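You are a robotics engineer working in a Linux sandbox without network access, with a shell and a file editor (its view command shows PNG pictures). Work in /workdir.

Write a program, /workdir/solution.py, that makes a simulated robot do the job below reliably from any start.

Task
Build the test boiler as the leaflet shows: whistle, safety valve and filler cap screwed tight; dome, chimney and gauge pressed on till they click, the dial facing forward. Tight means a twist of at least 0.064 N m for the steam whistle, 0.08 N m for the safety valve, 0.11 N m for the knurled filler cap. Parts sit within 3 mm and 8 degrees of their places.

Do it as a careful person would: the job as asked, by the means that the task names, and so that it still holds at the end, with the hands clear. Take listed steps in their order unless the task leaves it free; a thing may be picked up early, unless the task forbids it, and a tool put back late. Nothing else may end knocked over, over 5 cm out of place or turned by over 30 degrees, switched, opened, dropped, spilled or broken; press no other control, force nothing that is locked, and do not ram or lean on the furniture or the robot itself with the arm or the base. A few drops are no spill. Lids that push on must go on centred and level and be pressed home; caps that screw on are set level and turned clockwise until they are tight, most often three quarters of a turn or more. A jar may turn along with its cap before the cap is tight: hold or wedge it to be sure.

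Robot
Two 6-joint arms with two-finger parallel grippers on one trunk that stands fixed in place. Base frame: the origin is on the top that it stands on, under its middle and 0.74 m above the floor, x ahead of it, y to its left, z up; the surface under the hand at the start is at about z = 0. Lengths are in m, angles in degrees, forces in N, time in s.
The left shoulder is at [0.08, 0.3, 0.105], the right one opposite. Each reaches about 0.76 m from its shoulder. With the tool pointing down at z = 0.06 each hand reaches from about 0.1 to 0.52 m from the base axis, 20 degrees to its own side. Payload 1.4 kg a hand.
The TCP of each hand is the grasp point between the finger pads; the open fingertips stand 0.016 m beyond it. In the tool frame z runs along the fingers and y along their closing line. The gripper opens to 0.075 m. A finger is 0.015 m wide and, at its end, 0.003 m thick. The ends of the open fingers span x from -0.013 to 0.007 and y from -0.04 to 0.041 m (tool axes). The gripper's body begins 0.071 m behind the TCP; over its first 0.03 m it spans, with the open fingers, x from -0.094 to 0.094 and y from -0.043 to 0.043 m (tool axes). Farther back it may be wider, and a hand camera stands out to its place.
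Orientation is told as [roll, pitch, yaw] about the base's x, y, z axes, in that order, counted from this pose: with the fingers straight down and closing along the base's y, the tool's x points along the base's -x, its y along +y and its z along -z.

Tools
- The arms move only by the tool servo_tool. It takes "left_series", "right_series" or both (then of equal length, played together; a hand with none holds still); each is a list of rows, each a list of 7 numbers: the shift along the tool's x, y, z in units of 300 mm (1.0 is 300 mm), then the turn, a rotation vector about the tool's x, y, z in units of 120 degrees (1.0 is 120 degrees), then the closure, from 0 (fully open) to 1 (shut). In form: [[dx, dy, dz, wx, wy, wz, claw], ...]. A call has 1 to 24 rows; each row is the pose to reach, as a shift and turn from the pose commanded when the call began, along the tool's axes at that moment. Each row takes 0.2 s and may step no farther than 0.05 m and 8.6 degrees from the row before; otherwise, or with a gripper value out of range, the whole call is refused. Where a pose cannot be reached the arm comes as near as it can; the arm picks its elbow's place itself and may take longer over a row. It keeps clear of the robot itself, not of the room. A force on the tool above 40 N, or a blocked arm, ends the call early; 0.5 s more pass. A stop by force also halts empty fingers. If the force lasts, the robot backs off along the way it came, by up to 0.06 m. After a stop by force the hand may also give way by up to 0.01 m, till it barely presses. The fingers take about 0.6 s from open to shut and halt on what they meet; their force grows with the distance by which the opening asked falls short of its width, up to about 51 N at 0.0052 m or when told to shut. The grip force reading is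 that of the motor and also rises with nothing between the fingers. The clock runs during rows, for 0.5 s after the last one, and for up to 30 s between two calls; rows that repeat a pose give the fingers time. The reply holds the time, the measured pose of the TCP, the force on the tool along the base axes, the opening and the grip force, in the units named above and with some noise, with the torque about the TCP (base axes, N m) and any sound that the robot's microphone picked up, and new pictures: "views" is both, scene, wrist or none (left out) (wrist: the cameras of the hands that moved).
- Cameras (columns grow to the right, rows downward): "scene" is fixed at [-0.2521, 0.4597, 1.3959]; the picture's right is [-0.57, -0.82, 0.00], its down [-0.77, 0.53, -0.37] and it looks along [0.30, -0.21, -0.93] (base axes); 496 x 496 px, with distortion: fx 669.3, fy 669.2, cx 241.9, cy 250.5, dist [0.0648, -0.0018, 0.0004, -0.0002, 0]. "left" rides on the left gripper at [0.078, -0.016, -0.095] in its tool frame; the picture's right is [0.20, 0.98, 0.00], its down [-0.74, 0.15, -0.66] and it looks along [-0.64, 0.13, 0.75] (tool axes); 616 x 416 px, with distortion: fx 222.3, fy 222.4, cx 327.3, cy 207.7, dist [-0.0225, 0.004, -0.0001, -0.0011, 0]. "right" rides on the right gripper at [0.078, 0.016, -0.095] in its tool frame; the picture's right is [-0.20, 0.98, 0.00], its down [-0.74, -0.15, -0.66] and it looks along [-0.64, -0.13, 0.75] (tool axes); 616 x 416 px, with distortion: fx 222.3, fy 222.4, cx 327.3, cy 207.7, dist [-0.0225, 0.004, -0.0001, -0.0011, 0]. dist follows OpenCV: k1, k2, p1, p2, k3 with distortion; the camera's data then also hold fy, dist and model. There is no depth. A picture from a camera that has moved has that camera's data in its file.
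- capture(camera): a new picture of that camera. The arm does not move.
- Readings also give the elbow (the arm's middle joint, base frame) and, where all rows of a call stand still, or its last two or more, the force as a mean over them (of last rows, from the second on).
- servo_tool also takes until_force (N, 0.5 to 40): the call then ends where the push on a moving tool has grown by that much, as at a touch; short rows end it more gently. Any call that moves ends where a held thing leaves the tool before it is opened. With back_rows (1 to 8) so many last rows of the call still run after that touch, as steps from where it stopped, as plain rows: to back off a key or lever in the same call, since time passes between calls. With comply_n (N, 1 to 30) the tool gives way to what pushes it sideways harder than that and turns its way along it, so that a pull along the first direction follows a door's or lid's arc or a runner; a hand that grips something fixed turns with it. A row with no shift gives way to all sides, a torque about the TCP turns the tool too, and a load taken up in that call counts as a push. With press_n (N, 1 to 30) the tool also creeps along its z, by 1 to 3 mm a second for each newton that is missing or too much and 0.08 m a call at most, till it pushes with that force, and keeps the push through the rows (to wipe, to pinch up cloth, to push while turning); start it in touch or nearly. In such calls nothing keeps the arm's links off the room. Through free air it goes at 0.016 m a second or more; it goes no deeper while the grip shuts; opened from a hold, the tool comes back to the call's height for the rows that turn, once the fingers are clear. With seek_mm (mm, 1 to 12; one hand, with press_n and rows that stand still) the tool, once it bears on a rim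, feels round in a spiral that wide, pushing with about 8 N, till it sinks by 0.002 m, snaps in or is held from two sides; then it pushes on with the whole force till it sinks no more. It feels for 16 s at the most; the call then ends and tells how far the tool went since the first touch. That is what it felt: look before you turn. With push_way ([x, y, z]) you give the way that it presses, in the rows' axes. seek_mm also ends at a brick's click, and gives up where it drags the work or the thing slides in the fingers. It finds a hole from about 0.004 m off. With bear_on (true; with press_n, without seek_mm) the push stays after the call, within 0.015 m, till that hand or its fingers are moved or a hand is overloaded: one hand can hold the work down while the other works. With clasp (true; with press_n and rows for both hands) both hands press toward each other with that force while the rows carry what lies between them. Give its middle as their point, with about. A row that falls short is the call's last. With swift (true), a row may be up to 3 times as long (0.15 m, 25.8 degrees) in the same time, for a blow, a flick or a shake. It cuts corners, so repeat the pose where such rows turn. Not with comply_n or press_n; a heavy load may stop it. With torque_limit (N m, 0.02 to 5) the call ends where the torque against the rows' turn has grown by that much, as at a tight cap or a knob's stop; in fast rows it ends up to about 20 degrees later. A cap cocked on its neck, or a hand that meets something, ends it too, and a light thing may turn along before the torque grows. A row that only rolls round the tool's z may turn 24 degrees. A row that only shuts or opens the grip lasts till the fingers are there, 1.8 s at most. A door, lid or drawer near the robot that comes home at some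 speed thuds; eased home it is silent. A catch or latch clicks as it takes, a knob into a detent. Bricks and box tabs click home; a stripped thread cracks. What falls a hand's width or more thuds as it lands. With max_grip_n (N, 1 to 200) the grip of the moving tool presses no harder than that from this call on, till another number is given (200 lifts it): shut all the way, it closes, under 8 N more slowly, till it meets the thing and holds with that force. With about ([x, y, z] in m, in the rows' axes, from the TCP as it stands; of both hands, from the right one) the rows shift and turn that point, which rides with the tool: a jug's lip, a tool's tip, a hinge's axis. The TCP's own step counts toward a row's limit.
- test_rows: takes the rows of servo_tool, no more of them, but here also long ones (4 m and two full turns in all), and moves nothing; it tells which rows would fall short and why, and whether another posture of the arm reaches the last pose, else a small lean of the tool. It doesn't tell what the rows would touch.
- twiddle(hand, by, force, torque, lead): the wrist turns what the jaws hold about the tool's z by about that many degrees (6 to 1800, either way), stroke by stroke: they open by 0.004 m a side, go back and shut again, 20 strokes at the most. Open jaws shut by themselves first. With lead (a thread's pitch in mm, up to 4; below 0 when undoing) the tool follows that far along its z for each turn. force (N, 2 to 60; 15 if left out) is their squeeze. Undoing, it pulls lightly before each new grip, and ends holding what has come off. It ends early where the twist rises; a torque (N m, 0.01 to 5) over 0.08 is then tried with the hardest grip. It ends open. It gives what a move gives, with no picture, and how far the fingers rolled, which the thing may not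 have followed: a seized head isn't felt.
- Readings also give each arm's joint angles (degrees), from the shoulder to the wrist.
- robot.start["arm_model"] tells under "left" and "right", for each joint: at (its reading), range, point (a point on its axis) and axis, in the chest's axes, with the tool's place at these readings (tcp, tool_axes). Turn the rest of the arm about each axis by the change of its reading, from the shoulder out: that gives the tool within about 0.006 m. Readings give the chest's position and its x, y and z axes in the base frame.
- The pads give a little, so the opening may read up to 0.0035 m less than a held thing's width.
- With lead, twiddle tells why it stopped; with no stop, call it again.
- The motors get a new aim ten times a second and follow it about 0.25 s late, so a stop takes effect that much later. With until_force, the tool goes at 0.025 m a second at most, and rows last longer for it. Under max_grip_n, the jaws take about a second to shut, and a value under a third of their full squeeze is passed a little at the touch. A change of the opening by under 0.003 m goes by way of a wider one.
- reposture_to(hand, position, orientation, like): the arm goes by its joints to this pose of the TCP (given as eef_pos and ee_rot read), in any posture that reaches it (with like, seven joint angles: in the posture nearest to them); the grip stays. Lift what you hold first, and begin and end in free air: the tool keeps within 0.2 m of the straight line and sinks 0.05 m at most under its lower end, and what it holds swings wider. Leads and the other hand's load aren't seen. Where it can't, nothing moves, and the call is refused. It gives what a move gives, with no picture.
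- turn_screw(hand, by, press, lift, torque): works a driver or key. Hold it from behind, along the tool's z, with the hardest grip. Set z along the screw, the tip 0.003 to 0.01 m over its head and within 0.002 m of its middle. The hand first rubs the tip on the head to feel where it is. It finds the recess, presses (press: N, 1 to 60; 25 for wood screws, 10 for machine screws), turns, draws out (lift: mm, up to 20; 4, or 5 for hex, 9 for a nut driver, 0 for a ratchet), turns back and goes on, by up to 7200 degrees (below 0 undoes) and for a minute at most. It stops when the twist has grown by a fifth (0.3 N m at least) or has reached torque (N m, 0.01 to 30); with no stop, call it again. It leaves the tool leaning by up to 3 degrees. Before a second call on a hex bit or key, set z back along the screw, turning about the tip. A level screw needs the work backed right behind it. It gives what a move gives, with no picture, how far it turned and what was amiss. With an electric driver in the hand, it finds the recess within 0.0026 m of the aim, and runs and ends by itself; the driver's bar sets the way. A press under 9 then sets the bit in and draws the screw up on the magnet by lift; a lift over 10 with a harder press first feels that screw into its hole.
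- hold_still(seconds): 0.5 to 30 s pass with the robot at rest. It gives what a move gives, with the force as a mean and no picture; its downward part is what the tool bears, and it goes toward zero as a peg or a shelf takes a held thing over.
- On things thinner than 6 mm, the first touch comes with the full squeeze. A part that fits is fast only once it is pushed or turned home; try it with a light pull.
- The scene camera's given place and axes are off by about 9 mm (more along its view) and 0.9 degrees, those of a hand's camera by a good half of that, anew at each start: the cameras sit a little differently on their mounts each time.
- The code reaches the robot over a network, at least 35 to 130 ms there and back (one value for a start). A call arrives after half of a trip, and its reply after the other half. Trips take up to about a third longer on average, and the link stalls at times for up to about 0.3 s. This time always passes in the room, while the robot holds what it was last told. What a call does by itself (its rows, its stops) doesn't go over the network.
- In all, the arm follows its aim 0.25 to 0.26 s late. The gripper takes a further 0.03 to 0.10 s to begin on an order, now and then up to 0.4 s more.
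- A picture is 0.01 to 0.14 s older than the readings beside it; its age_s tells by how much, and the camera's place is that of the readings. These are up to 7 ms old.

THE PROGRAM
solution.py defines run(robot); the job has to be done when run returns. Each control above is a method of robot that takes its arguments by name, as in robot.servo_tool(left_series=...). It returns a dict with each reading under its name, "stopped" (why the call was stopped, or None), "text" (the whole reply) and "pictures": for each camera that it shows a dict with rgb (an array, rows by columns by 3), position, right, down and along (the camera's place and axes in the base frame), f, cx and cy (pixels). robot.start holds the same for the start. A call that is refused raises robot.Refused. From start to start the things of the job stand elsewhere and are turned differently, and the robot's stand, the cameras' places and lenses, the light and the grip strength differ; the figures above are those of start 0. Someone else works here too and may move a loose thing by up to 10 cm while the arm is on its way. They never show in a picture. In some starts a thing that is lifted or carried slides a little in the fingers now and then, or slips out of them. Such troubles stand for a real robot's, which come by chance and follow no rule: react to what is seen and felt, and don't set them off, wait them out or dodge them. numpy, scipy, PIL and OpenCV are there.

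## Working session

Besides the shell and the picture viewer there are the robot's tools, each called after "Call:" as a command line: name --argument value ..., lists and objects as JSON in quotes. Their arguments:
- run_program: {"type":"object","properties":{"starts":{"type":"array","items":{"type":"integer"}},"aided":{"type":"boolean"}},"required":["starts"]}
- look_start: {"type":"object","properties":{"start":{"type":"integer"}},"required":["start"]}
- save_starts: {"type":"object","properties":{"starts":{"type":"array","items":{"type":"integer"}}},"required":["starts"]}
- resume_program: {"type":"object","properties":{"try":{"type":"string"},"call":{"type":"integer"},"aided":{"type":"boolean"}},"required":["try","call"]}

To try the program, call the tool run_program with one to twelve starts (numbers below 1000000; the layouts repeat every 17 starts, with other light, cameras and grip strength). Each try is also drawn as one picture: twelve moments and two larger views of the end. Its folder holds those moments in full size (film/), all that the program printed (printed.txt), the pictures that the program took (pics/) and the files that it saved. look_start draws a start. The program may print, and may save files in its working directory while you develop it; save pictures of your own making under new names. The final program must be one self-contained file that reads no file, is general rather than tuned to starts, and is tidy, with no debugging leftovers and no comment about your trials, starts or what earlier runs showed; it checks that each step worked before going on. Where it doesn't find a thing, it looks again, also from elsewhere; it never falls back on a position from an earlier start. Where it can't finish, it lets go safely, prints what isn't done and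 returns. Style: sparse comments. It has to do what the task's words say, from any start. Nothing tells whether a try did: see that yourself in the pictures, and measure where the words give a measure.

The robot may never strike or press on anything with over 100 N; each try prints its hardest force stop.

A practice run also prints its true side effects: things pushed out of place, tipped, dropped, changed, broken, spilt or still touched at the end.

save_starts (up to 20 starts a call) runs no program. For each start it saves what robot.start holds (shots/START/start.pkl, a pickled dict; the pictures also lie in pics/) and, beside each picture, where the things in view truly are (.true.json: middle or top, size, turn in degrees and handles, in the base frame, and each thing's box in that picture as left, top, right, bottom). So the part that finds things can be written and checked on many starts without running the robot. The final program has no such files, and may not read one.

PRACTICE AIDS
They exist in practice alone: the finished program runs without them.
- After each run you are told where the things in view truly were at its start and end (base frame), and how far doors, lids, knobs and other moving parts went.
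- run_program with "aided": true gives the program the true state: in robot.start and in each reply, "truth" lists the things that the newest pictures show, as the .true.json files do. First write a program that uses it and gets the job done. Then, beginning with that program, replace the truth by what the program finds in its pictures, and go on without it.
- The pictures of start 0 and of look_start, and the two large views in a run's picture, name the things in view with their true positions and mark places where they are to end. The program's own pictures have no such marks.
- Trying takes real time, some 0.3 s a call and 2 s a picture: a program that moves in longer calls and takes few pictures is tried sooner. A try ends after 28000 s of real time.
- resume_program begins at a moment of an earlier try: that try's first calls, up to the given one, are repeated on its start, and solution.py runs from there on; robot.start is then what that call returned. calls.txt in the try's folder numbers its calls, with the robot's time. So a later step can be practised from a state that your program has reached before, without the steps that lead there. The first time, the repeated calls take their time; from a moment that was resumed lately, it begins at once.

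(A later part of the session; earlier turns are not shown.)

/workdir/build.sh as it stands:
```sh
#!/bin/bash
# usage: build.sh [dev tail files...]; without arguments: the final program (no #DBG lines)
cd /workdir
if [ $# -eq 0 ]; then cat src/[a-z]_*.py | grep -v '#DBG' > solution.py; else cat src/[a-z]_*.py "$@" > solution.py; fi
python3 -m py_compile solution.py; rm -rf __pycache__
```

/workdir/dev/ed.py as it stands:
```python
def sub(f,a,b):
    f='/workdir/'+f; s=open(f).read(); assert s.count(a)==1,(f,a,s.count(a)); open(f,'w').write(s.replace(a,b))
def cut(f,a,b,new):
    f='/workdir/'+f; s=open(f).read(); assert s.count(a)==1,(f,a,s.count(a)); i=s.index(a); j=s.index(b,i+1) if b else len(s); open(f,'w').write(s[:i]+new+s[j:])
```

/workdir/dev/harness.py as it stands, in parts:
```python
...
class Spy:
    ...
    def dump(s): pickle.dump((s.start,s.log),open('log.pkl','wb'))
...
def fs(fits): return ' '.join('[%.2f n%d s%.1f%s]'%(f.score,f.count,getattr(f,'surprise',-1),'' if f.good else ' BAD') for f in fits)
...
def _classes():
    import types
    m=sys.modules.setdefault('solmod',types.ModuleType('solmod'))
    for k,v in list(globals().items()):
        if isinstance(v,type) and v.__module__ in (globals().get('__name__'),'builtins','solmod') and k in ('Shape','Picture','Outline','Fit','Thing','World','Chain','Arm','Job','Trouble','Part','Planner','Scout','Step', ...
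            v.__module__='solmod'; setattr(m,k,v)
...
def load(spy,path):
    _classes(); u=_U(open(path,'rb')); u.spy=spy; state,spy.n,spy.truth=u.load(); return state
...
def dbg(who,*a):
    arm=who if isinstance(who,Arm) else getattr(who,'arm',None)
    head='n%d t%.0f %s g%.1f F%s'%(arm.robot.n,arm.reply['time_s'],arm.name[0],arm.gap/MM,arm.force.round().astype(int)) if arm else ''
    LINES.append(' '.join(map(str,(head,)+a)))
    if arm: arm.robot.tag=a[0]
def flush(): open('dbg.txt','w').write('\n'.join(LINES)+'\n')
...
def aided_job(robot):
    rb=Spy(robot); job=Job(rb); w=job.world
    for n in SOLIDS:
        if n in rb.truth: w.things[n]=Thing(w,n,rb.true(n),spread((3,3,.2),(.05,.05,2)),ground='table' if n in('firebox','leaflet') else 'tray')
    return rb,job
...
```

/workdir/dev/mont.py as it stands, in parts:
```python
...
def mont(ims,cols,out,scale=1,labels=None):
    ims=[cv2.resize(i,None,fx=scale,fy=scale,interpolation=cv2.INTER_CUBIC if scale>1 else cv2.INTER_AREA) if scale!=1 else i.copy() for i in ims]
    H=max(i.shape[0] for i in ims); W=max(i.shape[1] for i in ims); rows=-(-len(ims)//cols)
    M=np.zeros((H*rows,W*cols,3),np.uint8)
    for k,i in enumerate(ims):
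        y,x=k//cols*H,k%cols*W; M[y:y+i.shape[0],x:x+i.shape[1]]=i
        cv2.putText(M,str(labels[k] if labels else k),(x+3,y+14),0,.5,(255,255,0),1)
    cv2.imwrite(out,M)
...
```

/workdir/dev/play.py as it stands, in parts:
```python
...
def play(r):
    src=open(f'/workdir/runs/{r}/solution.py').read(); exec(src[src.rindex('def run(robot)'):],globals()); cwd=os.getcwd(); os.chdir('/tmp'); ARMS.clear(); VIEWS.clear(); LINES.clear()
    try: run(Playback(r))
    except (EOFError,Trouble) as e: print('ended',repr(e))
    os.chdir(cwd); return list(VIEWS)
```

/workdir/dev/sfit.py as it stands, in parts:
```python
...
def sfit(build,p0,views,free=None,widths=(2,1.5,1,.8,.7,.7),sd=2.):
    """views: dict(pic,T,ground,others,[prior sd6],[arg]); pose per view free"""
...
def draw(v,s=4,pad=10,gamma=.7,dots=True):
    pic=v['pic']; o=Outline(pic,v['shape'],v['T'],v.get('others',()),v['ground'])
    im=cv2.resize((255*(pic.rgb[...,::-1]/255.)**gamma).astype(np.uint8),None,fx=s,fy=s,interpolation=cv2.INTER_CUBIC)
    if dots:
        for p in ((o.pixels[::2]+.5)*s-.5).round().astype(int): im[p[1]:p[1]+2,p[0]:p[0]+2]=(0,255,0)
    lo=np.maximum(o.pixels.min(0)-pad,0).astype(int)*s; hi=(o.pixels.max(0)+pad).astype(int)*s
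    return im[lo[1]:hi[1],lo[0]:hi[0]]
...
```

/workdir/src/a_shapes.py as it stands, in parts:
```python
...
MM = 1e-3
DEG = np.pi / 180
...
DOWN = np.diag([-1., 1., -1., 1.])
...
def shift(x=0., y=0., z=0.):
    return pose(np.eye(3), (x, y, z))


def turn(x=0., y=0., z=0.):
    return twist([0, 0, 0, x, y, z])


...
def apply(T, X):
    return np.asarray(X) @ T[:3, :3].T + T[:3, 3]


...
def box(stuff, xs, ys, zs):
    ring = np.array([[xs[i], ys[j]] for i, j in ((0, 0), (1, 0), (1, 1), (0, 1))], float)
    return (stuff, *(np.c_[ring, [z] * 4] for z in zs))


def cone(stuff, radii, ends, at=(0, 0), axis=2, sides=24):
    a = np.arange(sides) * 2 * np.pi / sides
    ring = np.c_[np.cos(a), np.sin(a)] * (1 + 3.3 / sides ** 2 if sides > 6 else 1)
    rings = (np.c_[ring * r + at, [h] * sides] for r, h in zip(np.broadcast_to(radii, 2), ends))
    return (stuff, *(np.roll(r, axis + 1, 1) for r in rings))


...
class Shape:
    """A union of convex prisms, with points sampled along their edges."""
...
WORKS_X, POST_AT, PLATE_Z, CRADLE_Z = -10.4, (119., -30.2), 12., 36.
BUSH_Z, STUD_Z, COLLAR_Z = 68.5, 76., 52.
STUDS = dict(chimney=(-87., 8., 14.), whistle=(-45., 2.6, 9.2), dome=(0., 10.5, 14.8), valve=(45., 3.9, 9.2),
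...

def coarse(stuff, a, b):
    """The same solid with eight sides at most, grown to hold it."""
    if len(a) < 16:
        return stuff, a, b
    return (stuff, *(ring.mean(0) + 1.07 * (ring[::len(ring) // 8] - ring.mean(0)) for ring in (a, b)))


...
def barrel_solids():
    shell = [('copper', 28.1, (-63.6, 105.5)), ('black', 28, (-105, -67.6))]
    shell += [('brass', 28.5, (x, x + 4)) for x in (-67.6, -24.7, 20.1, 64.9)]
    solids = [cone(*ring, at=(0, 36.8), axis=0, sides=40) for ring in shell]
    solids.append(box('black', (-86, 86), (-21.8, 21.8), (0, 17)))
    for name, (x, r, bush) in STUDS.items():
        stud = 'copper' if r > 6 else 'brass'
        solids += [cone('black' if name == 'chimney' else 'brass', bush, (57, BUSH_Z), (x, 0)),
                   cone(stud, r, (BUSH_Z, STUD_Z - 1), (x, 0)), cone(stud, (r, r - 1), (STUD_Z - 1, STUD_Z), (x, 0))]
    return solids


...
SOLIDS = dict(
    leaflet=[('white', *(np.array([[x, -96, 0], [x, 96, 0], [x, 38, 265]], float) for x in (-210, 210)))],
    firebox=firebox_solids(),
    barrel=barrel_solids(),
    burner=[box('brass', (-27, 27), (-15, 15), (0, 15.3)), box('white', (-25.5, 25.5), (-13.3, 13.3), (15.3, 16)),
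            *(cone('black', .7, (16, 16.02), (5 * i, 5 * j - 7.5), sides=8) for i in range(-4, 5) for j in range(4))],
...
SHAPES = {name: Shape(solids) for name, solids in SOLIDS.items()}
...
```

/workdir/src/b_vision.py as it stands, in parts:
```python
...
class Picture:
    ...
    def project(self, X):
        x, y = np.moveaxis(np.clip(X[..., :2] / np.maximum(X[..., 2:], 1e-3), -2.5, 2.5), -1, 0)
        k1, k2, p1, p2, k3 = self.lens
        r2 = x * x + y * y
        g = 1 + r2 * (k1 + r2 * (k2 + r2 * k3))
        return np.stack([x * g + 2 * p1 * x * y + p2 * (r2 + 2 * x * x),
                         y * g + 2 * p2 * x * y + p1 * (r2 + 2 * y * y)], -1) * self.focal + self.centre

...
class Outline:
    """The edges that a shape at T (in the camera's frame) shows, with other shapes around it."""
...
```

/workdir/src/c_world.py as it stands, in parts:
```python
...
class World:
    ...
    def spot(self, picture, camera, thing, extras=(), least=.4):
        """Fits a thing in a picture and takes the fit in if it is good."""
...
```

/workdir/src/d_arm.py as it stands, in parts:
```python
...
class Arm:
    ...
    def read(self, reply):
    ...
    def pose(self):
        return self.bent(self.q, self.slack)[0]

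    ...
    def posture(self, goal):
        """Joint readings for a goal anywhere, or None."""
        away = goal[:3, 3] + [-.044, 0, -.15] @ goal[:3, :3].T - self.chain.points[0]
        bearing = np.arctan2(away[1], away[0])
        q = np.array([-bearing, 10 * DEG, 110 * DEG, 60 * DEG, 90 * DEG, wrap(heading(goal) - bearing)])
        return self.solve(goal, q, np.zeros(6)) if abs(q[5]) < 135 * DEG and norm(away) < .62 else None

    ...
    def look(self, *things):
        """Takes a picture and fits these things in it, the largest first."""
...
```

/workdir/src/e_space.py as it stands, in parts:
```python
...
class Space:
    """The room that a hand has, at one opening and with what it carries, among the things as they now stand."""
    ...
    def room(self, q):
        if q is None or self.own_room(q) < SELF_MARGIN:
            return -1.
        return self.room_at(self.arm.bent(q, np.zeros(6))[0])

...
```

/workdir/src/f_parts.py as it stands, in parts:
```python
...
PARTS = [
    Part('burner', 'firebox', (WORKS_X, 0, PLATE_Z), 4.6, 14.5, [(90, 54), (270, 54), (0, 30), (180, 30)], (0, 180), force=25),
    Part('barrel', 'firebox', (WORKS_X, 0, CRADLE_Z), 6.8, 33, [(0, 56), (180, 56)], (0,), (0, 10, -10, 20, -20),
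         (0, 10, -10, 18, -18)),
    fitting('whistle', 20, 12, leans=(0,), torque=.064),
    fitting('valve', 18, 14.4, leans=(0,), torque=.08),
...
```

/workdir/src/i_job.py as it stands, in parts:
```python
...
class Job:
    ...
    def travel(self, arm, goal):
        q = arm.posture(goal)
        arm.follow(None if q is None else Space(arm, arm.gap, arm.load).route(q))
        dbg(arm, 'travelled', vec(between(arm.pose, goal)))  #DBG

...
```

```bash
cd /workdir && cat > dev/x7.py <<'E'
def view(job,arm,P,yaw,z,ahead,lean=0,side=0):
    T=shift(P[0],P[1],z)@turn(z=yaw*DEG)@shift(ahead*MM,side*MM)@DOWN@turn(y=lean*DEG)
    q=arm.posture(T)
    if q is None or Space(arm,arm.gap).room(q)<.012: dbg(arm,'skip',yaw,z); return False
    try: job.travel(arm,T)
    except Trouble: dbg(arm,'noway',yaw,z); return False
    return True
def run(robot):
    rb,job=aided_job(robot); a=job.arms[0]; T=job.things
    try:
        br=T['barrel']
        for yaw,z,ahead,dx,lean in((0,.15,30,0,0),(0,.115,35,50,0),(0,.115,35,-50,0),(0,.11,-20,0,-20),(-45,.12,20,-40,0),(-45,.12,20,40,0),(45,.12,20,40,0),(45,.12,20,-40,0),(90,.13,0,-60,0),(90,.13,0,60,0),(135,.12,20,-40,0),(160,.12,30,0,0),(160,.115,30,60,0),(0,.13,60,0,25)):
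            if view(job,a,apply(br.pose,[dx*MM,0,0]),yaw,z,ahead,lean):
                f=a.world.spot(Picture(rb.start['pictures']['left']),a.camera,br) if 0 else None
                dbg(a,'v',yaw,fs(a.look(br,T['burner'])))
        fb=T['firebox']
        for yaw,z,ahead,dx in((0,.14,35,0),(0,.1,35,-60),(-45,.1,20,60),(-90,.1,20,110),(-20,.095,25,110),(-135,.1,20,60),(45,.11,20,-60)):
            if view(job,a,apply(fb.pose,[dx*MM,0,0]),yaw,z,ahead): dbg(a,'v',yaw,fs(a.look(fb)))
        job.travel(a,shift(.22,.42,.15)@turn(z=35*DEG)@DOWN)
        a=job.arms[1]; F=[T[p.name] for p in PARTS[2:]]
        for t in F:
            for yaw,z,ahead in((60,.115,20),(0,.1,0),(130,.1,0)):
                if view(job,a,t.pose[:3,3],yaw,z,ahead): dbg(a,'v',t.name,yaw,fs(a.look(*F)))
    finally: rb.dump(); flush()
E
./build.sh dev/harness.py dev/x7.py && time python3 dev/dry.py 0 && grep -c ' v ' /tmp/dbg.txt; grep -E 'skip|noway' /tmp/dbg.txt
```

```text
dry ok
33
n42 t0 l g75.0 F[ 0  0 -1] skip 0 0.13
n103 t0 r g75.0 F[0 0 0] skip 0 0.1
n103 t0 r g75.0 F[0 0 0] skip 130 0.1
n109 t0 r g75.0 F[0 0 0] skip 130 0.1
n112 t0 r g75.0 F[0 0 0] skip 0 0.1
n112 t0 r g75.0 F[0 0 0] skip 130 0.1
real	0m18.584s
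user	0m33.853s
sys	0m2.158s
```

Call:
run_program --starts '[17]' --aided true

```text
start 17: the program ran to its end; ended at 154 s after 111 calls; force stops 0; side effects: none; picture: runs/018_start17/film.png
truly, at the start (base frame, m): ceramic burner middle [0.133, 0.445, 0.012], turned -90.0 degrees; copper boiler barrel middle [0.207, 0.495, 0.042], turned -90.0 degrees; steam whistle middle [0.141, -0.021, 0.024], turned -95.0 degrees; safety valve middle [0.136, -0.087, 0.02], turned -95.0 degrees; knurled filler cap middle [0.131, -0.153, 0.014], turned -95.0 degrees; brass steam dome middle [0.217, -0.027, 0.018], turned -95.0 degrees; black chimney middle [0.211, -0.093, 0.04], turned -95.0 degrees; pressure gauge middle [0.206, -0.159, 0.027], turned -95.0 degrees; boiler leaflet middle [0.427, 0.205, 0.133], turned -90.0 degrees; boiler firebox middle [0.185, 0.195, 0.03], turned -90.0 degrees; shallow cream tray middle [0.175, 0.495, 0.007], turned -90.0 degrees; shallow white tray middle [0.174, -0.09, 0.007], turned -95.0 degrees; yellow duster middle [0.562, 0.524, 0.019], its own corners [[0.654, 0.587, 0.015], [0.647, 0.48, 0.003], [0.454, 0.465, 0.005], [0.603, 0.625, 0.015]], 30% lying open; blue sock middle [0.4, 0.669, 0.003], its own corners (two of the hem, then the upper outer ends) [[0.219, 0.713, 0.006], [0.394, 0.585, 0.002], [0.594, 0.684, 0.003], [0.557, 0.75, 0.006]], the middle of its top edge [0.372, 0.681, 0.002], 100% lying open
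truly, at the end (base frame, m): ceramic burner middle [0.133, 0.445, 0.012], turned -90.0 degrees; copper boiler barrel middle [0.207, 0.495, 0.042], turned -90.0 degrees; steam whistle middle [0.141, -0.021, 0.024], turned -95.0 degrees; safety valve middle [0.136, -0.087, 0.02], turned -95.0 degrees; knurled filler cap middle [0.131, -0.153, 0.014], turned -95.0 degrees; brass steam dome middle [0.217, -0.027, 0.018], turned -95.0 degrees; black chimney middle [0.211, -0.093, 0.04], turned -95.0 degrees; pressure gauge middle [0.206, -0.159, 0.027], turned -95.0 degrees; shallow white tray middle [0.174, -0.09, 0.007], turned -95.0 degrees; shallow cream tray middle [0.175, 0.495, 0.007], turned -90.0 degrees; boiler firebox middle [0.185, 0.195, 0.03], turned -90.0 degrees; boiler leaflet middle [0.427, 0.205, 0.133], turned -90.0 degrees; blue sock middle [0.4, 0.669, 0.003], its own corners (two of the hem, then the upper outer ends) [[0.219, 0.713, 0.006], [0.394, 0.585, 0.002], [0.594, 0.684, 0.003], [0.557, 0.75, 0.006]], the middle of its top edge [0.372, 0.681, 0.002], 100% lying open; yellow duster middle [0.562, 0.524, 0.019], its own corners [[0.654, 0.587, 0.015], [0.647, 0.48, 0.003], [0.454, 0.465, 0.005], [0.603, 0.625, 0.015]], 30% lying open; blue sock middle [0.4, 0.786, 0.003], its own corners (two of the hem, then the upper outer ends) [[0.219, 0.83, 0.006], [0.394, 0.702, 0.002], [0.594, 0.801, 0.003], [0.557, 0.867, 0.006]], the middle of its top edge [0.372, 0.798, 0.002], 100% lying open
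```

```bash
cd /workdir && grep -v travelled runs/018_start17/dbg.txt | cut -c1-170; cat > dev/b1.py <<'E'
exec(open('/workdir/dev/play.py').read())
V=play('018_start17')+play('017_start0')
for v in V: v['pic'].slopes={}
_classes(); pickle.dump(V,open('/tmp/V.pkl','wb'))
E
python3 dev/b1.py
```

```text
n3 t4 l g74.9 F[-1 -2 -3] v 0 [0.45 n1758 s1.3] [0.46 n16 s0.5]
n6 t7 l g74.9 F[2 2 2] v 0 [0.44 n1925 s1.5] [0.34 n27 s0.2 BAD]
n9 t10 l g74.9 F[-1 -2 -1] v 0 [0.42 n1983 s1.2] [0.00 n0 s-1.0 BAD]
n13 t15 l g74.9 F[2 0 1] v 0 [0.53 n1825 s2.0] [0.47 n288 s1.4]
n16 t19 l g74.9 F[-3 -1 -2] v -45 [0.44 n1539 s1.4] [0.55 n625 s2.3]
n19 t22 l g74.9 F[2 1 2] v -45 [0.40 n1664 s1.1 BAD] [0.47 n570 s1.5]
n23 t28 l g74.9 F[ 0 -2 -1] v 45 [0.43 n1294 s1.7] [0.52 n626 s2.5]
n26 t31 l g74.9 F[-2 -3 -2] v 45 [0.48 n1304 s1.7] [0.00 n0 s-1.0 BAD]
n29 t35 l g74.9 F[ 0  0 -2] v 90 [0.47 n1243 s1.6] [0.48 n335 s1.3]
n32 t38 l g74.9 F[0 2 1] v 90 [0.41 n1387 s1.9] [0.49 n478 s1.0]
n35 t42 l g74.9 F[ 0 -3 -3] v 135 [0.38 n1659 s1.2 BAD] [0.57 n593 s1.5]
n38 t45 l g74.9 F[1 2 0] v 160 [0.37 n1965 s1.8 BAD] [0.55 n480 s1.4]
n41 t48 l g74.9 F[0 2 0] v 160 [0.40 n1922 s1.2] [0.54 n429 s0.5]
n41 t48 l g74.9 F[0 2 0] skip 0 0.13
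n45 t57 l g74.9 F[-2  2 -2] v 0 [0.70 n2122 s3.4]
n48 t60 l g74.9 F[ 2 -1  2] v 0 [0.68 n2155 s2.4]
n51 t63 l g74.9 F[-1  3 -1] v -45 [0.65 n1961 s2.5]
n54 t67 l g74.9 F[ 0  3 -1] v -90 [0.62 n873 s1.4]
n57 t72 l g74.9 F[ 1 -2  1] v -20 [0.64 n2038 s1.4]
n61 t78 l g74.9 F[ 2 -2  1] v -135 [0.64 n1497 s1.1]
n65 t87 l g74.9 F[ 2 -2  1] v 45 [0.71 n1390 s2.3]
n71 t96 r g74.8 F[2 4 1] v whistle 60 [0.44 n162 s0.4] [0.48 n187 s1.0] [0.00 n0 s-1.0 BAD] [0.55 n156 s0.5] [0.71 n435 s1.6] [0.48 n319 s0.6]
n74 t100 r g74.8 F[1 3 2] v whistle 0 [0.44 n163 s0.4] [0.50 n168 s1.0] [0.55 n98 s0.4] [0.65 n137 s0.2] [0.75 n140 s0.4] [0.56 n204 s0.5]
n78 t107 r g74.8 F[ 0 -3 -1] v whistle 130 [0.46 n158 s0.5] [0.46 n171 s0.6] [0.00 n0 s-1.0 BAD] [0.69 n202 s0.7] [0.00 n0 s-1.0 BAD] [0.00 n0 s-1.0 BAD]
n81 t112 r g74.8 F[1 2 0] v valve 60 [0.53 n143 s0.8] [0.42 n159 s0.3] [0.42 n96 s0.4] [0.68 n133 s0.5] [0.71 n333 s0.5] [0.57 n296 s0.8]
n84 t115 r g74.8 F[1 2 1] v valve 0 [0.48 n172 s0.5] [0.49 n167 s0.4] [0.48 n101 s0.5] [0.67 n42 s0.1] [0.71 n306 s0.7] [0.56 n125 s0.1]
n88 t123 r g74.8 F[-1 -2 -1] v valve 130 [0.47 n136 s0.4] [0.48 n163 s0.4] [0.29 n113 s0.9 BAD] [0.73 n170 s0.9] [0.70 n453 s0.9] [0.17 n38 s0.6 BAD]
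n91 t128 r g74.8 F[-1  1 -1] v cap 60 [0.61 n59 s0.4] [0.45 n140 s0.3] [0.48 n105 s0.4] [0.69 n108 s0.5] [0.73 n295 s0.2] [0.60 n233 s0.4]
n94 t132 r g74.8 F[1 2 1] v cap 0 [0.55 n183 s0.7] [0.47 n170 s0.3] [0.56 n103 s0.5] [0.75 n134 s0.3] [0.76 n92 s0.4] [0.57 n215 s0.2]
n98 t138 r g74.8 F[0 2 1] v cap 130 [0.00 n0 s-1.0 BAD] [0.53 n142 s1.3] [0.50 n99 s0.9] [0.65 n73 s0.4] [0.70 n409 s0.7] [0.56 n231 s0.7]
n102 t144 r g74.8 F[-2 -4 -3] v dome 60 [0.42 n202 s0.6] [0.00 n0 s-1.0 BAD] [0.00 n0 s-1.0 BAD] [0.59 n216 s0.8] [0.76 n283 s0.8] [0.00 n0 s-1.0 BAD]
n102 t144 r g74.8 F[-2 -4 -3] skip 0 0.1
n102 t144 r g74.8 F[-2 -4 -3] skip 130 0.1
n105 t146 r g74.8 F[1 2 0] v chimney 60 [0.43 n170 s1.0] [0.49 n186 s0.4] [0.00 n0 s-1.0 BAD] [0.71 n155 s0.8] [0.73 n358 s0.6] [0.59 n226 s1.4]
n108 t150 r g74.8 F[2 2 1] v chimney 0 [0.48 n132 s0.3] [0.62 n113 s0.2] [0.42 n125 s0.4] [0.69 n191 s0.3] [0.70 n378 s0.5] [0.60 n244 s0.3]
n108 t150 r g74.8 F[2 2 1] skip 130 0.1
n111 t154 r g74.8 F[1 0 1] v gauge 60 [0.46 n147 s0.7] [0.54 n179 s0.4] [0.15 n129 s0.6 BAD] [0.76 n35 s0.2] [0.71 n339 s0.3] [0.54 n208 s0.4]
n111 t154 r g74.8 F[1 0 1] skip 0 0.1
n111 t154 r g74.8 F[1 0 1] skip 130 0.1Traceback (most recent call last):
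  File "/workdir/dev/b1.py", line 2, in <module>
    V=play('018_start17')+play('017_start0')
      ~~~~^^^^^^^^^^^^^^^
  File "<string>", line 31, in play
  File "<string>", line 6, in run
NameError: name 'view' is not defined
```

```bash
cd /workdir && python3 - <<'E'
exec(open('dev/ed.py').read())
sub('dev/play.py',"exec(src[src.rindex('def run(robot)'):],globals())","exec(src[src.rindex('World.spot=_spy_spot')+20:] if 'World.spot=_spy_spot' in src else src[src.rindex('def run(robot)'):],globals())")
E
python3 dev/b1.py; cat > dev/b2.py <<'E'
exec(open('/workdir/dev/play.py').read()); _classes()
V=[v for v in pickle.load(open('/tmp/V.pkl','rb')) if v['name']=='barrel']; V=V[:13]+[V[i] for i in(13,15,17,24)]
def barrel(p):
    shell=[('copper',p.r,(p.b0+p.bw/2,p.xe)),('black',p.rs,(p.x0,p.b0-p.bw/2))]+[('brass',p.rb,(x-p.bw/2,x+p.bw/2)) for x in(p.b0,p.b1,p.b2,p.b3)]
    S=[cone(*r,at=(0,p.zc),axis=0,sides=40) for r in shell]+[box('black',(-p.fl,p.fl),(-p.fw,p.fw),(0,p.fh))]
    for k,(m1,m2) in enumerate([('black','copper'),('brass','brass'),('brass','copper'),('brass','brass'),('brass','brass')]):
        at=(p['s%d'%k],0); r=p['q%d'%k]
        S+=[cone(m1,p['R%d'%k],(55,p.h),at),cone(m2,r,(p.h,p.t-p.ch),at),cone(m2,(r,r-p.cr),(p.t-p.ch,p.t),at)]
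    return S
p0=dict(zc=36.8,r=28.1,rs=28.1,rb=28.5,bw=4,xe=105,x0=-105,fl=86,fw=21.8,fh=17,b0=-65.6,b1=-22.7,b2=22.1,b3=66.9,ch=1.2,cr=1,
 s0=-87,s1=-45,s2=0,s3=45,s4=87,R0=14,R1=9.2,R2=14.8,R3=9.2,R4=9.2,q0=8,q1=2.6,q2=10.5,q3=3.9,q4=4.8,h=68.5,t=76)
p=sfit(barrel,p0,V,free=[k for k in p0 if k not in('t','xe','x0')],widths=(2,1.5,1,.8,.7,.7,.7))
pickle.dump((p,V),open('/tmp/bf.pkl','wb'))
mont([draw(V[i],3,5) for i in(1,3)],1,'/workdir/v/a.png')
E
time python3 dev/b2.py
```

```text
checkpoint barrel_hover call 73
checkpoint barrel_done call 78
ended Trouble('the left arm finds no way to its goal')
zc=37.54, r=27.81, rs=28.19, rb=28.32, bw=3.95, fl=86.16(0.3), fw=20.65, fh=17.40, b0=-65.68, b1=-22.89, b2=21.91, b3=66.79, ch=-0.00, cr=-0.03, s0=-87.72, s1=-45.26, s2=-0.46, s3=44.34, s4=87.30, R0=13.92, R1=9.10, R2=14.87, R3=9.15, R4=9.16, q0=8.07, q1=2.41, q2=10.68, q3=3.15, q4=4.52, h=68.84
scores [0.54 0.52 0.53 0.61 0.55 0.51 0.5  0.57 0.55 0.45 0.51 0.51 0.5  0.43 0.42 0.36 0.34]
real	0m17.135s
user	0m27.508s
sys	0m2.983s
```

View /workdir/v/a.png

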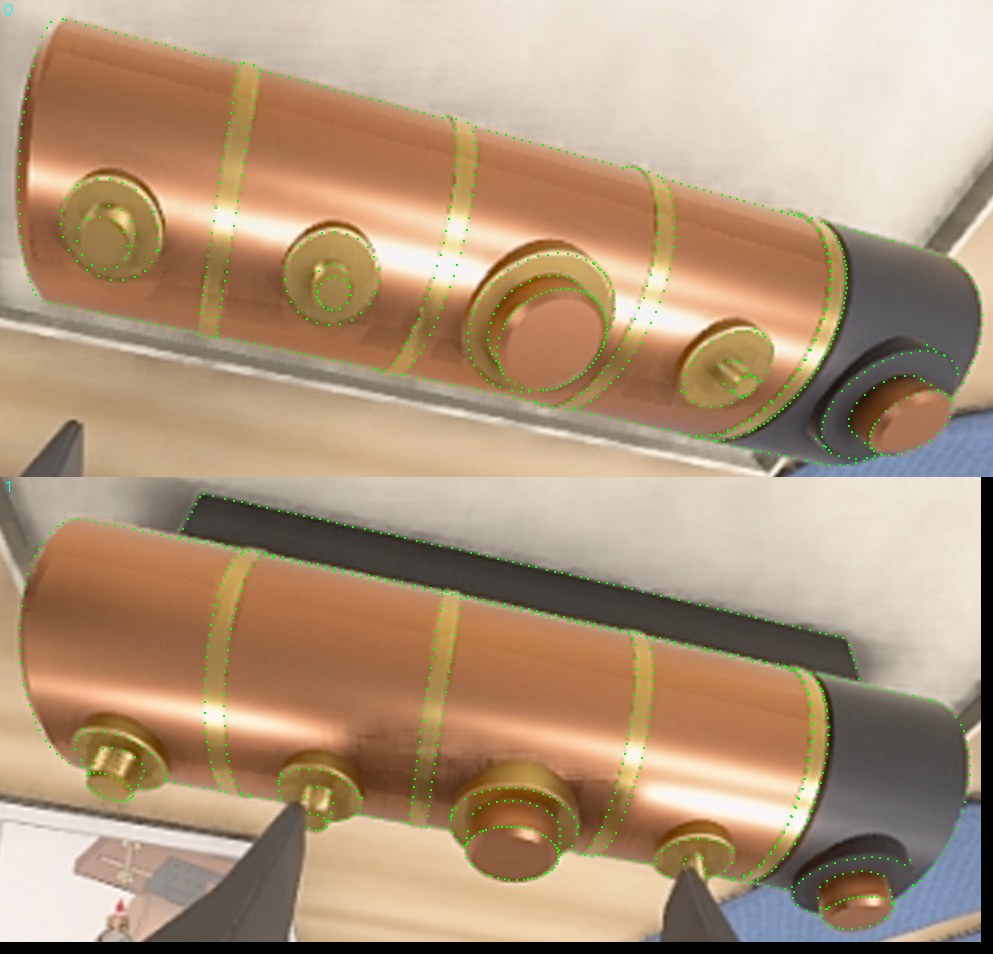

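```bash
cd /workdir && cat > dev/b2.py <<'E'
exec(open('/workdir/dev/play.py').read()); _classes()
V=[v for v in pickle.load(open('/tmp/V.pkl','rb')) if v['name']=='barrel']; V=V[:13]+[V[i] for i in(13,15,17,24)]
def barrel(p):
    shell=[('copper',p.r,(p.b0+p.bw/2,p.xe)),('black',p.rs,(p.x0,p.b0-p.bw/2))]+[('brass',p.rb,(x-p.bw/2,x+p.bw/2)) for x in(p.b0,p.b1,p.b2,p.b3)]
    shell+=[('copper',(p.r,p.re),(p.xe,p.xf))]
    S=[cone(*r,at=(0,p.zc),axis=0,sides=40) for r in shell]+[box('black',(-p.fl,p.fl),(-p.fw,p.fw),(0,p.fh))]
    for k,(m1,m2) in enumerate([('black','copper'),('brass','brass'),('brass','copper'),('brass','brass'),('brass','brass')]):
        at=(p['s%d'%k],0); r=p['q%d'%k]
        S+=[cone(m1,p['R%d'%k],(55,p.h),at),cone(m2,r,(p.h,p.t-p.ch),at),cone(m2,(r,p['u%d'%k]),(p.t-p.ch,p.t),at)]
    return S
p0=dict(zc=37,r=28,rs=28.2,rb=28.4,bw=4,xe=103.5,xf=105,re=26.5,x0=-105,fl=86,fw=21.5,fh=17,b0=-66.5,b1=-22.5,b2=22.5,b3=66.5,ch=1.5,
 s0=-88,s1=-45,s2=0,s3=45,s4=88,R0=14,R1=9.2,R2=15,R3=9.2,R4=9.2,q0=8.5,q1=3,q2=11,q3=4,q4=5,u0=7.5,u1=2,u2=10,u3=3,u4=4,h=68.5,t=76)
p=sfit(barrel,p0,V,free=[k for k in p0 if k not in('t','ch','s1','s3','xf')],widths=(2,1.5,1,.8,.7,.7,.7),sd=1.)
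pickle.dump((p,V),open('/tmp/bf.pkl','wb'))
def crop(v,P,s=7,r=38):
    u=v['pic'].project(apply(v['T'],np.array(P)*MM)).astype(int); o=Outline(v['pic'],v['shape'],v['T'],v['others'],v['ground']); x0,y0=np.maximum(u-r,0)
    im=cv2.resize(v['pic'].rgb[y0:y0+2*r,x0:x0+2*r,::-1],None,fx=s,fy=s,interpolation=cv2.INTER_CUBIC)
    for q in((o.pixels-[x0,y0]+.5)*s-.5).round().astype(int): cv2.circle(im,tuple(map(int,q)),1,(0,255,0),-1)
    return im
mont([crop(V[15],(45,0,72),5),crop(V[3],(88,0,72),5),crop(V[3],(0,0,72),5),crop(V[16],(-45,0,72),5),crop(V[1],(105,0,50),5),crop(V[3],(-95,0,60),5)],3,'/workdir/v/a.png')
E
time python3 dev/b2.py
```

```text
zc=38.01, r=27.52, rs=27.96, rb=27.97, bw=3.91, xe=102.48, re=24.85, x0=-104.16, fl=85.48(0.3), fw=19.65, fh=17.14, b0=-64.94, b1=-22.41, b2=21.96, b3=66.28, s0=-86.90, s2=-0.10, s4=86.51, R0=13.82, R1=9.02, R2=14.71, R3=9.26, R4=9.04, q0=7.75, q1=2.51, q2=10.61, q3=2.80, q4=4.15, u0=8.11, u1=1.96, u2=10.60, u3=3.48, u4=4.26, h=68.71
scores [0.56 0.54 0.54 0.61 0.55 0.52 0.52 0.57 0.57 0.47 0.53 0.53 0.52 0.44 0.42 0.37 0.36]
real	0m18.875s
user	0m28.869s
sys	0m3.419s
```

View /workdir/v/a.png

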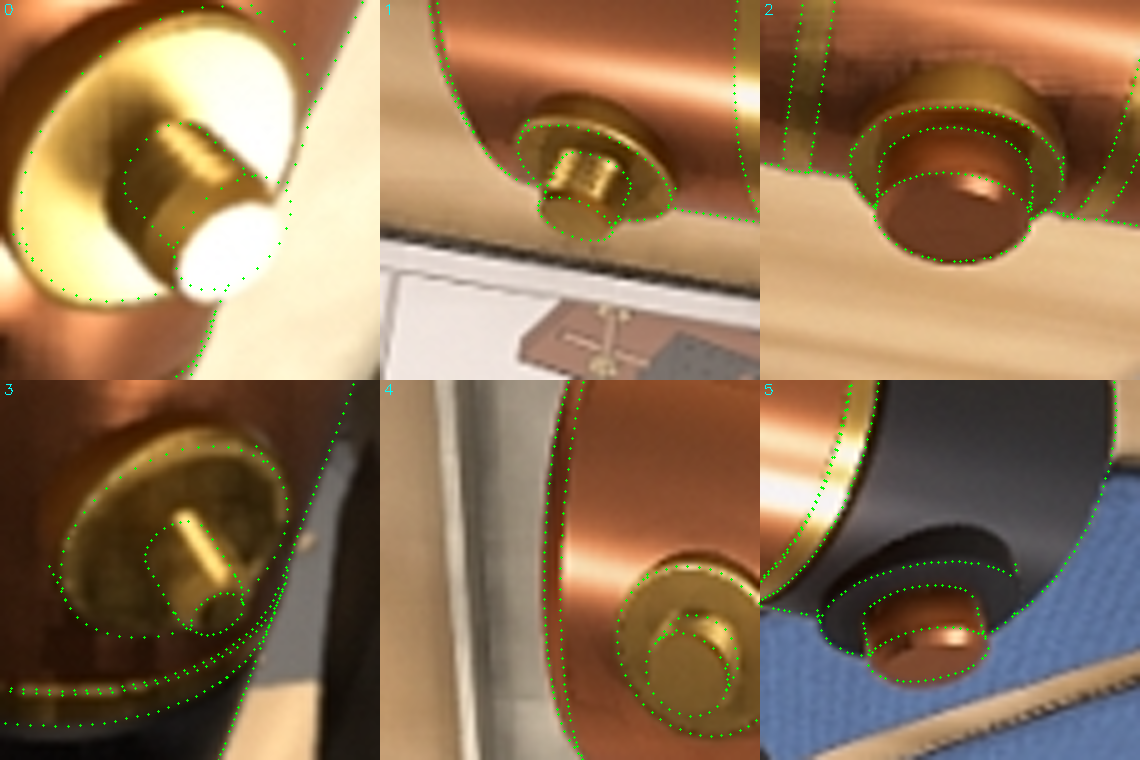

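```bash
cd /workdir && python3 - <<'E'
exec(open('dev/ed.py').read())
cut('src/a_shapes.py',"BUSH_Z, STUD_Z","\n\ndef coarse","""BUSH_Z, STUD_Z, COLLAR_Z = 68.6, 76., 52.
STUDS = dict(chimney=(-87.4, 8.4, 13.9), whistle=(-44.7, 2.7, 9.1), dome=(0., 11., 14.9), valve=(44.7, 3.8, 9.1),
             cap=(87.4, 4.9, 9.1))
""")
cut('src/a_shapes.py',"    shell = [('copper', 28.1","    for name, (x, r, bush)","""    shell = [('copper', 28, (-64, 103)), ('copper', (28, 25.5), (103, 105)), ('black', 28.2, (-104.7, -68))]
    shell += [('brass', 28.4, (x - 2, x + 2)) for x in (-66, -22.4, 22.4, 66)]
    solids = [cone(*ring, at=(0, 37), axis=0, sides=40) for ring in shell]
    solids.append(box('black', (-86, 86), (-21.5, 21.5), (0, 17)))
""")
sub('src/a_shapes.py',"cone(stud, (r, r - 1), (STUD_Z - 1, STUD_Z)","cone(stud, (r, r - .6), (STUD_Z - 1, STUD_Z)")
E
cat > dev/b3.py <<'E'
exec(open('/workdir/dev/play.py').read())
k=float(sys.argv[1]); name='barrel'
SHAPES[name]=Shape([(s,a*k,b*k) for s,a,b in SOLIDS[name]])
out=[]
_s=World.spot
def sp(self,p,c,t,e=(),**kw):
    f=_s(self,p,c,t,e,least=.3); out.append((t.name,f.score,getattr(f,'surprise',0)))
    if t.name=='whistle': raise EOFError
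    return f
World.spot=sp
play('018_start17')
print(k,{n:(round(sum(s*s for m,_,s in out if m==n),1),round(np.mean([s for m,s,_ in out if m==n]),3)) for n in('barrel','burner','firebox')})
E
for k in 0.98 0.99 1.0 1.01; do OMP_NUM_THREADS=1 python3 dev/b3.py $k | tail -1 & [ $k = 0.99 ] && wait; done; wait
```

```text
0.99 {'barrel': (np.float64(21.2), np.float64(0.435)), 'burner': (np.float64(35.1), np.float64(0.409)), 'firebox': (np.float64(20.0), np.float64(0.668))}
0.98 {'barrel': (np.float64(18.8), np.float64(0.433)), 'burner': (np.float64(46.9), np.float64(0.396)), 'firebox': (np.float64(18.7), np.float64(0.669))}
1.0 {'barrel': (np.float64(28.8), np.float64(0.433)), 'burner': (np.float64(21.4), np.float64(0.419)), 'firebox': (np.float64(34.4), np.float64(0.663))}
1.01 {'barrel': (np.float64(38.4), np.float64(0.435)), 'burner': (np.float64(39.1), np.float64(0.42)), 'firebox': (np.float64(55.3), np.float64(0.663))}Traceback (most recent call last):
  File "<stdin>", line 2, in <module>
  File "<string>", line 4, in cut
AssertionError: ('/workdir/src/a_shapes.py', 'BUSH_Z, STUD_Z', 2)
```

```bash
cd /workdir && python3 - <<'E'
exec(open('dev/ed.py').read())
cut('src/a_shapes.py',"BUSH_Z, STUD_Z, COLLAR_Z =","\n\ndef coarse","""BUSH_Z, STUD_Z, COLLAR_Z = 68.6, 76., 52.
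STUDS = dict(chimney=(-87.4, 8.4, 13.9), whistle=(-44.7, 2.7, 9.1), dome=(0., 11., 14.9), valve=(44.7, 3.8, 9.1),
             cap=(87.4, 4.9, 9.1))
""")
cut('src/a_shapes.py',"    shell = [('copper', 28.1","    for name, (x, r, bush)","""    shell = [('copper', 28, (-64, 103)), ('copper', (28, 25.5), (103, 105)), ('black', 28.2, (-104.7, -68))]
    shell += [('brass', 28.4, (x - 2, x + 2)) for x in (-66, -22.4, 22.4, 66)]
    solids = [cone(*ring, at=(0, 37), axis=0, sides=40) for ring in shell]
    solids.append(box('black', (-86, 86), (-21.5, 21.5), (0, 17)))
""")
sub('src/a_shapes.py',"cone(stud, (r, r - 1), (STUD_Z - 1, STUD_Z)","cone(stud, (r, r - .6), (STUD_Z - 1, STUD_Z)")
sub('dev/b3.py',"[(s,a*k,b*k) for s,a,b in SOLIDS[name]]","[(s,*[c*[k,k,1]+np.c_[0*c[:,:2],(c[:,2]>1)*(float(sys.argv[2])+(c[:,2]-76)*(k-1))] for c in(a,b)]) for s,a,b in SOLIDS[name]]")
sub('dev/b3.py',"print(k,{","print(sys.argv[1:],'%.1f'%sum(s*s for m,_,s in out),{")
E
for k in 0.975 0.985 0.995 1.005; do for z in -1 0 1; do echo $k $z; done; done | OMP_NUM_THREADS=1 xargs -P2 -L1 sh -c 'python3 dev/b3.py $0 $1 | tail -1' | sed 's/np.float64//g'
```

```text
['0.975', '-1'] 123.4 {'barrel': ((30.6), (0.41)), 'burner': ((49.5), (0.372)), 'firebox': ((40.8), (0.666))}
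['0.975', '0'] 121.6 {'barrel': ((33.5), (0.408)), 'burner': ((46.9), (0.378)), 'firebox': ((38.7), (0.665))}
['0.975', '1'] 116.4 {'barrel': ((25.1), (0.41)), 'burner': ((57.3), (0.372)), 'firebox': ((31.4), (0.666))}
['0.985', '-1'] 99.1 {'barrel': ((25.2), (0.412)), 'burner': ((43.0), (0.392)), 'firebox': ((28.4), (0.667))}
['0.985', '0'] 106.3 {'barrel': ((28.6), (0.409)), 'burner': ((45.9), (0.394)), 'firebox': ((29.3), (0.667))}
['0.985', '1'] 123.0 {'barrel': ((33.7), (0.406)), 'burner': ((54.2), (0.392)), 'firebox': ((32.5), (0.667))}
['0.995', '-1'] 86.8 {'barrel': ((26.0), (0.414)), 'burner': ((34.3), (0.415)), 'firebox': ((24.0), (0.664))}
['0.995', '0'] 88.4 {'barrel': ((25.0), (0.413)), 'burner': ((34.2), (0.414)), 'firebox': ((26.7), (0.664))}
['0.995', '1'] 104.6 {'barrel': ((28.9), (0.41)), 'burner': ((41.2), (0.413)), 'firebox': ((32.0), (0.664))}
['1.005', '-1'] 101.7 {'barrel': ((31.9), (0.413)), 'burner': ((39.4), (0.417)), 'firebox': ((27.9), (0.664))}
['1.005', '0'] 94.0 {'barrel': ((27.5), (0.413)), 'burner': ((32.9), (0.419)), 'firebox': ((31.0), (0.664))}
['1.005', '1'] 104.7 {'barrel': ((28.3), (0.411)), 'burner': ((35.5), (0.42)), 'firebox': ((38.5), (0.664))}
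```

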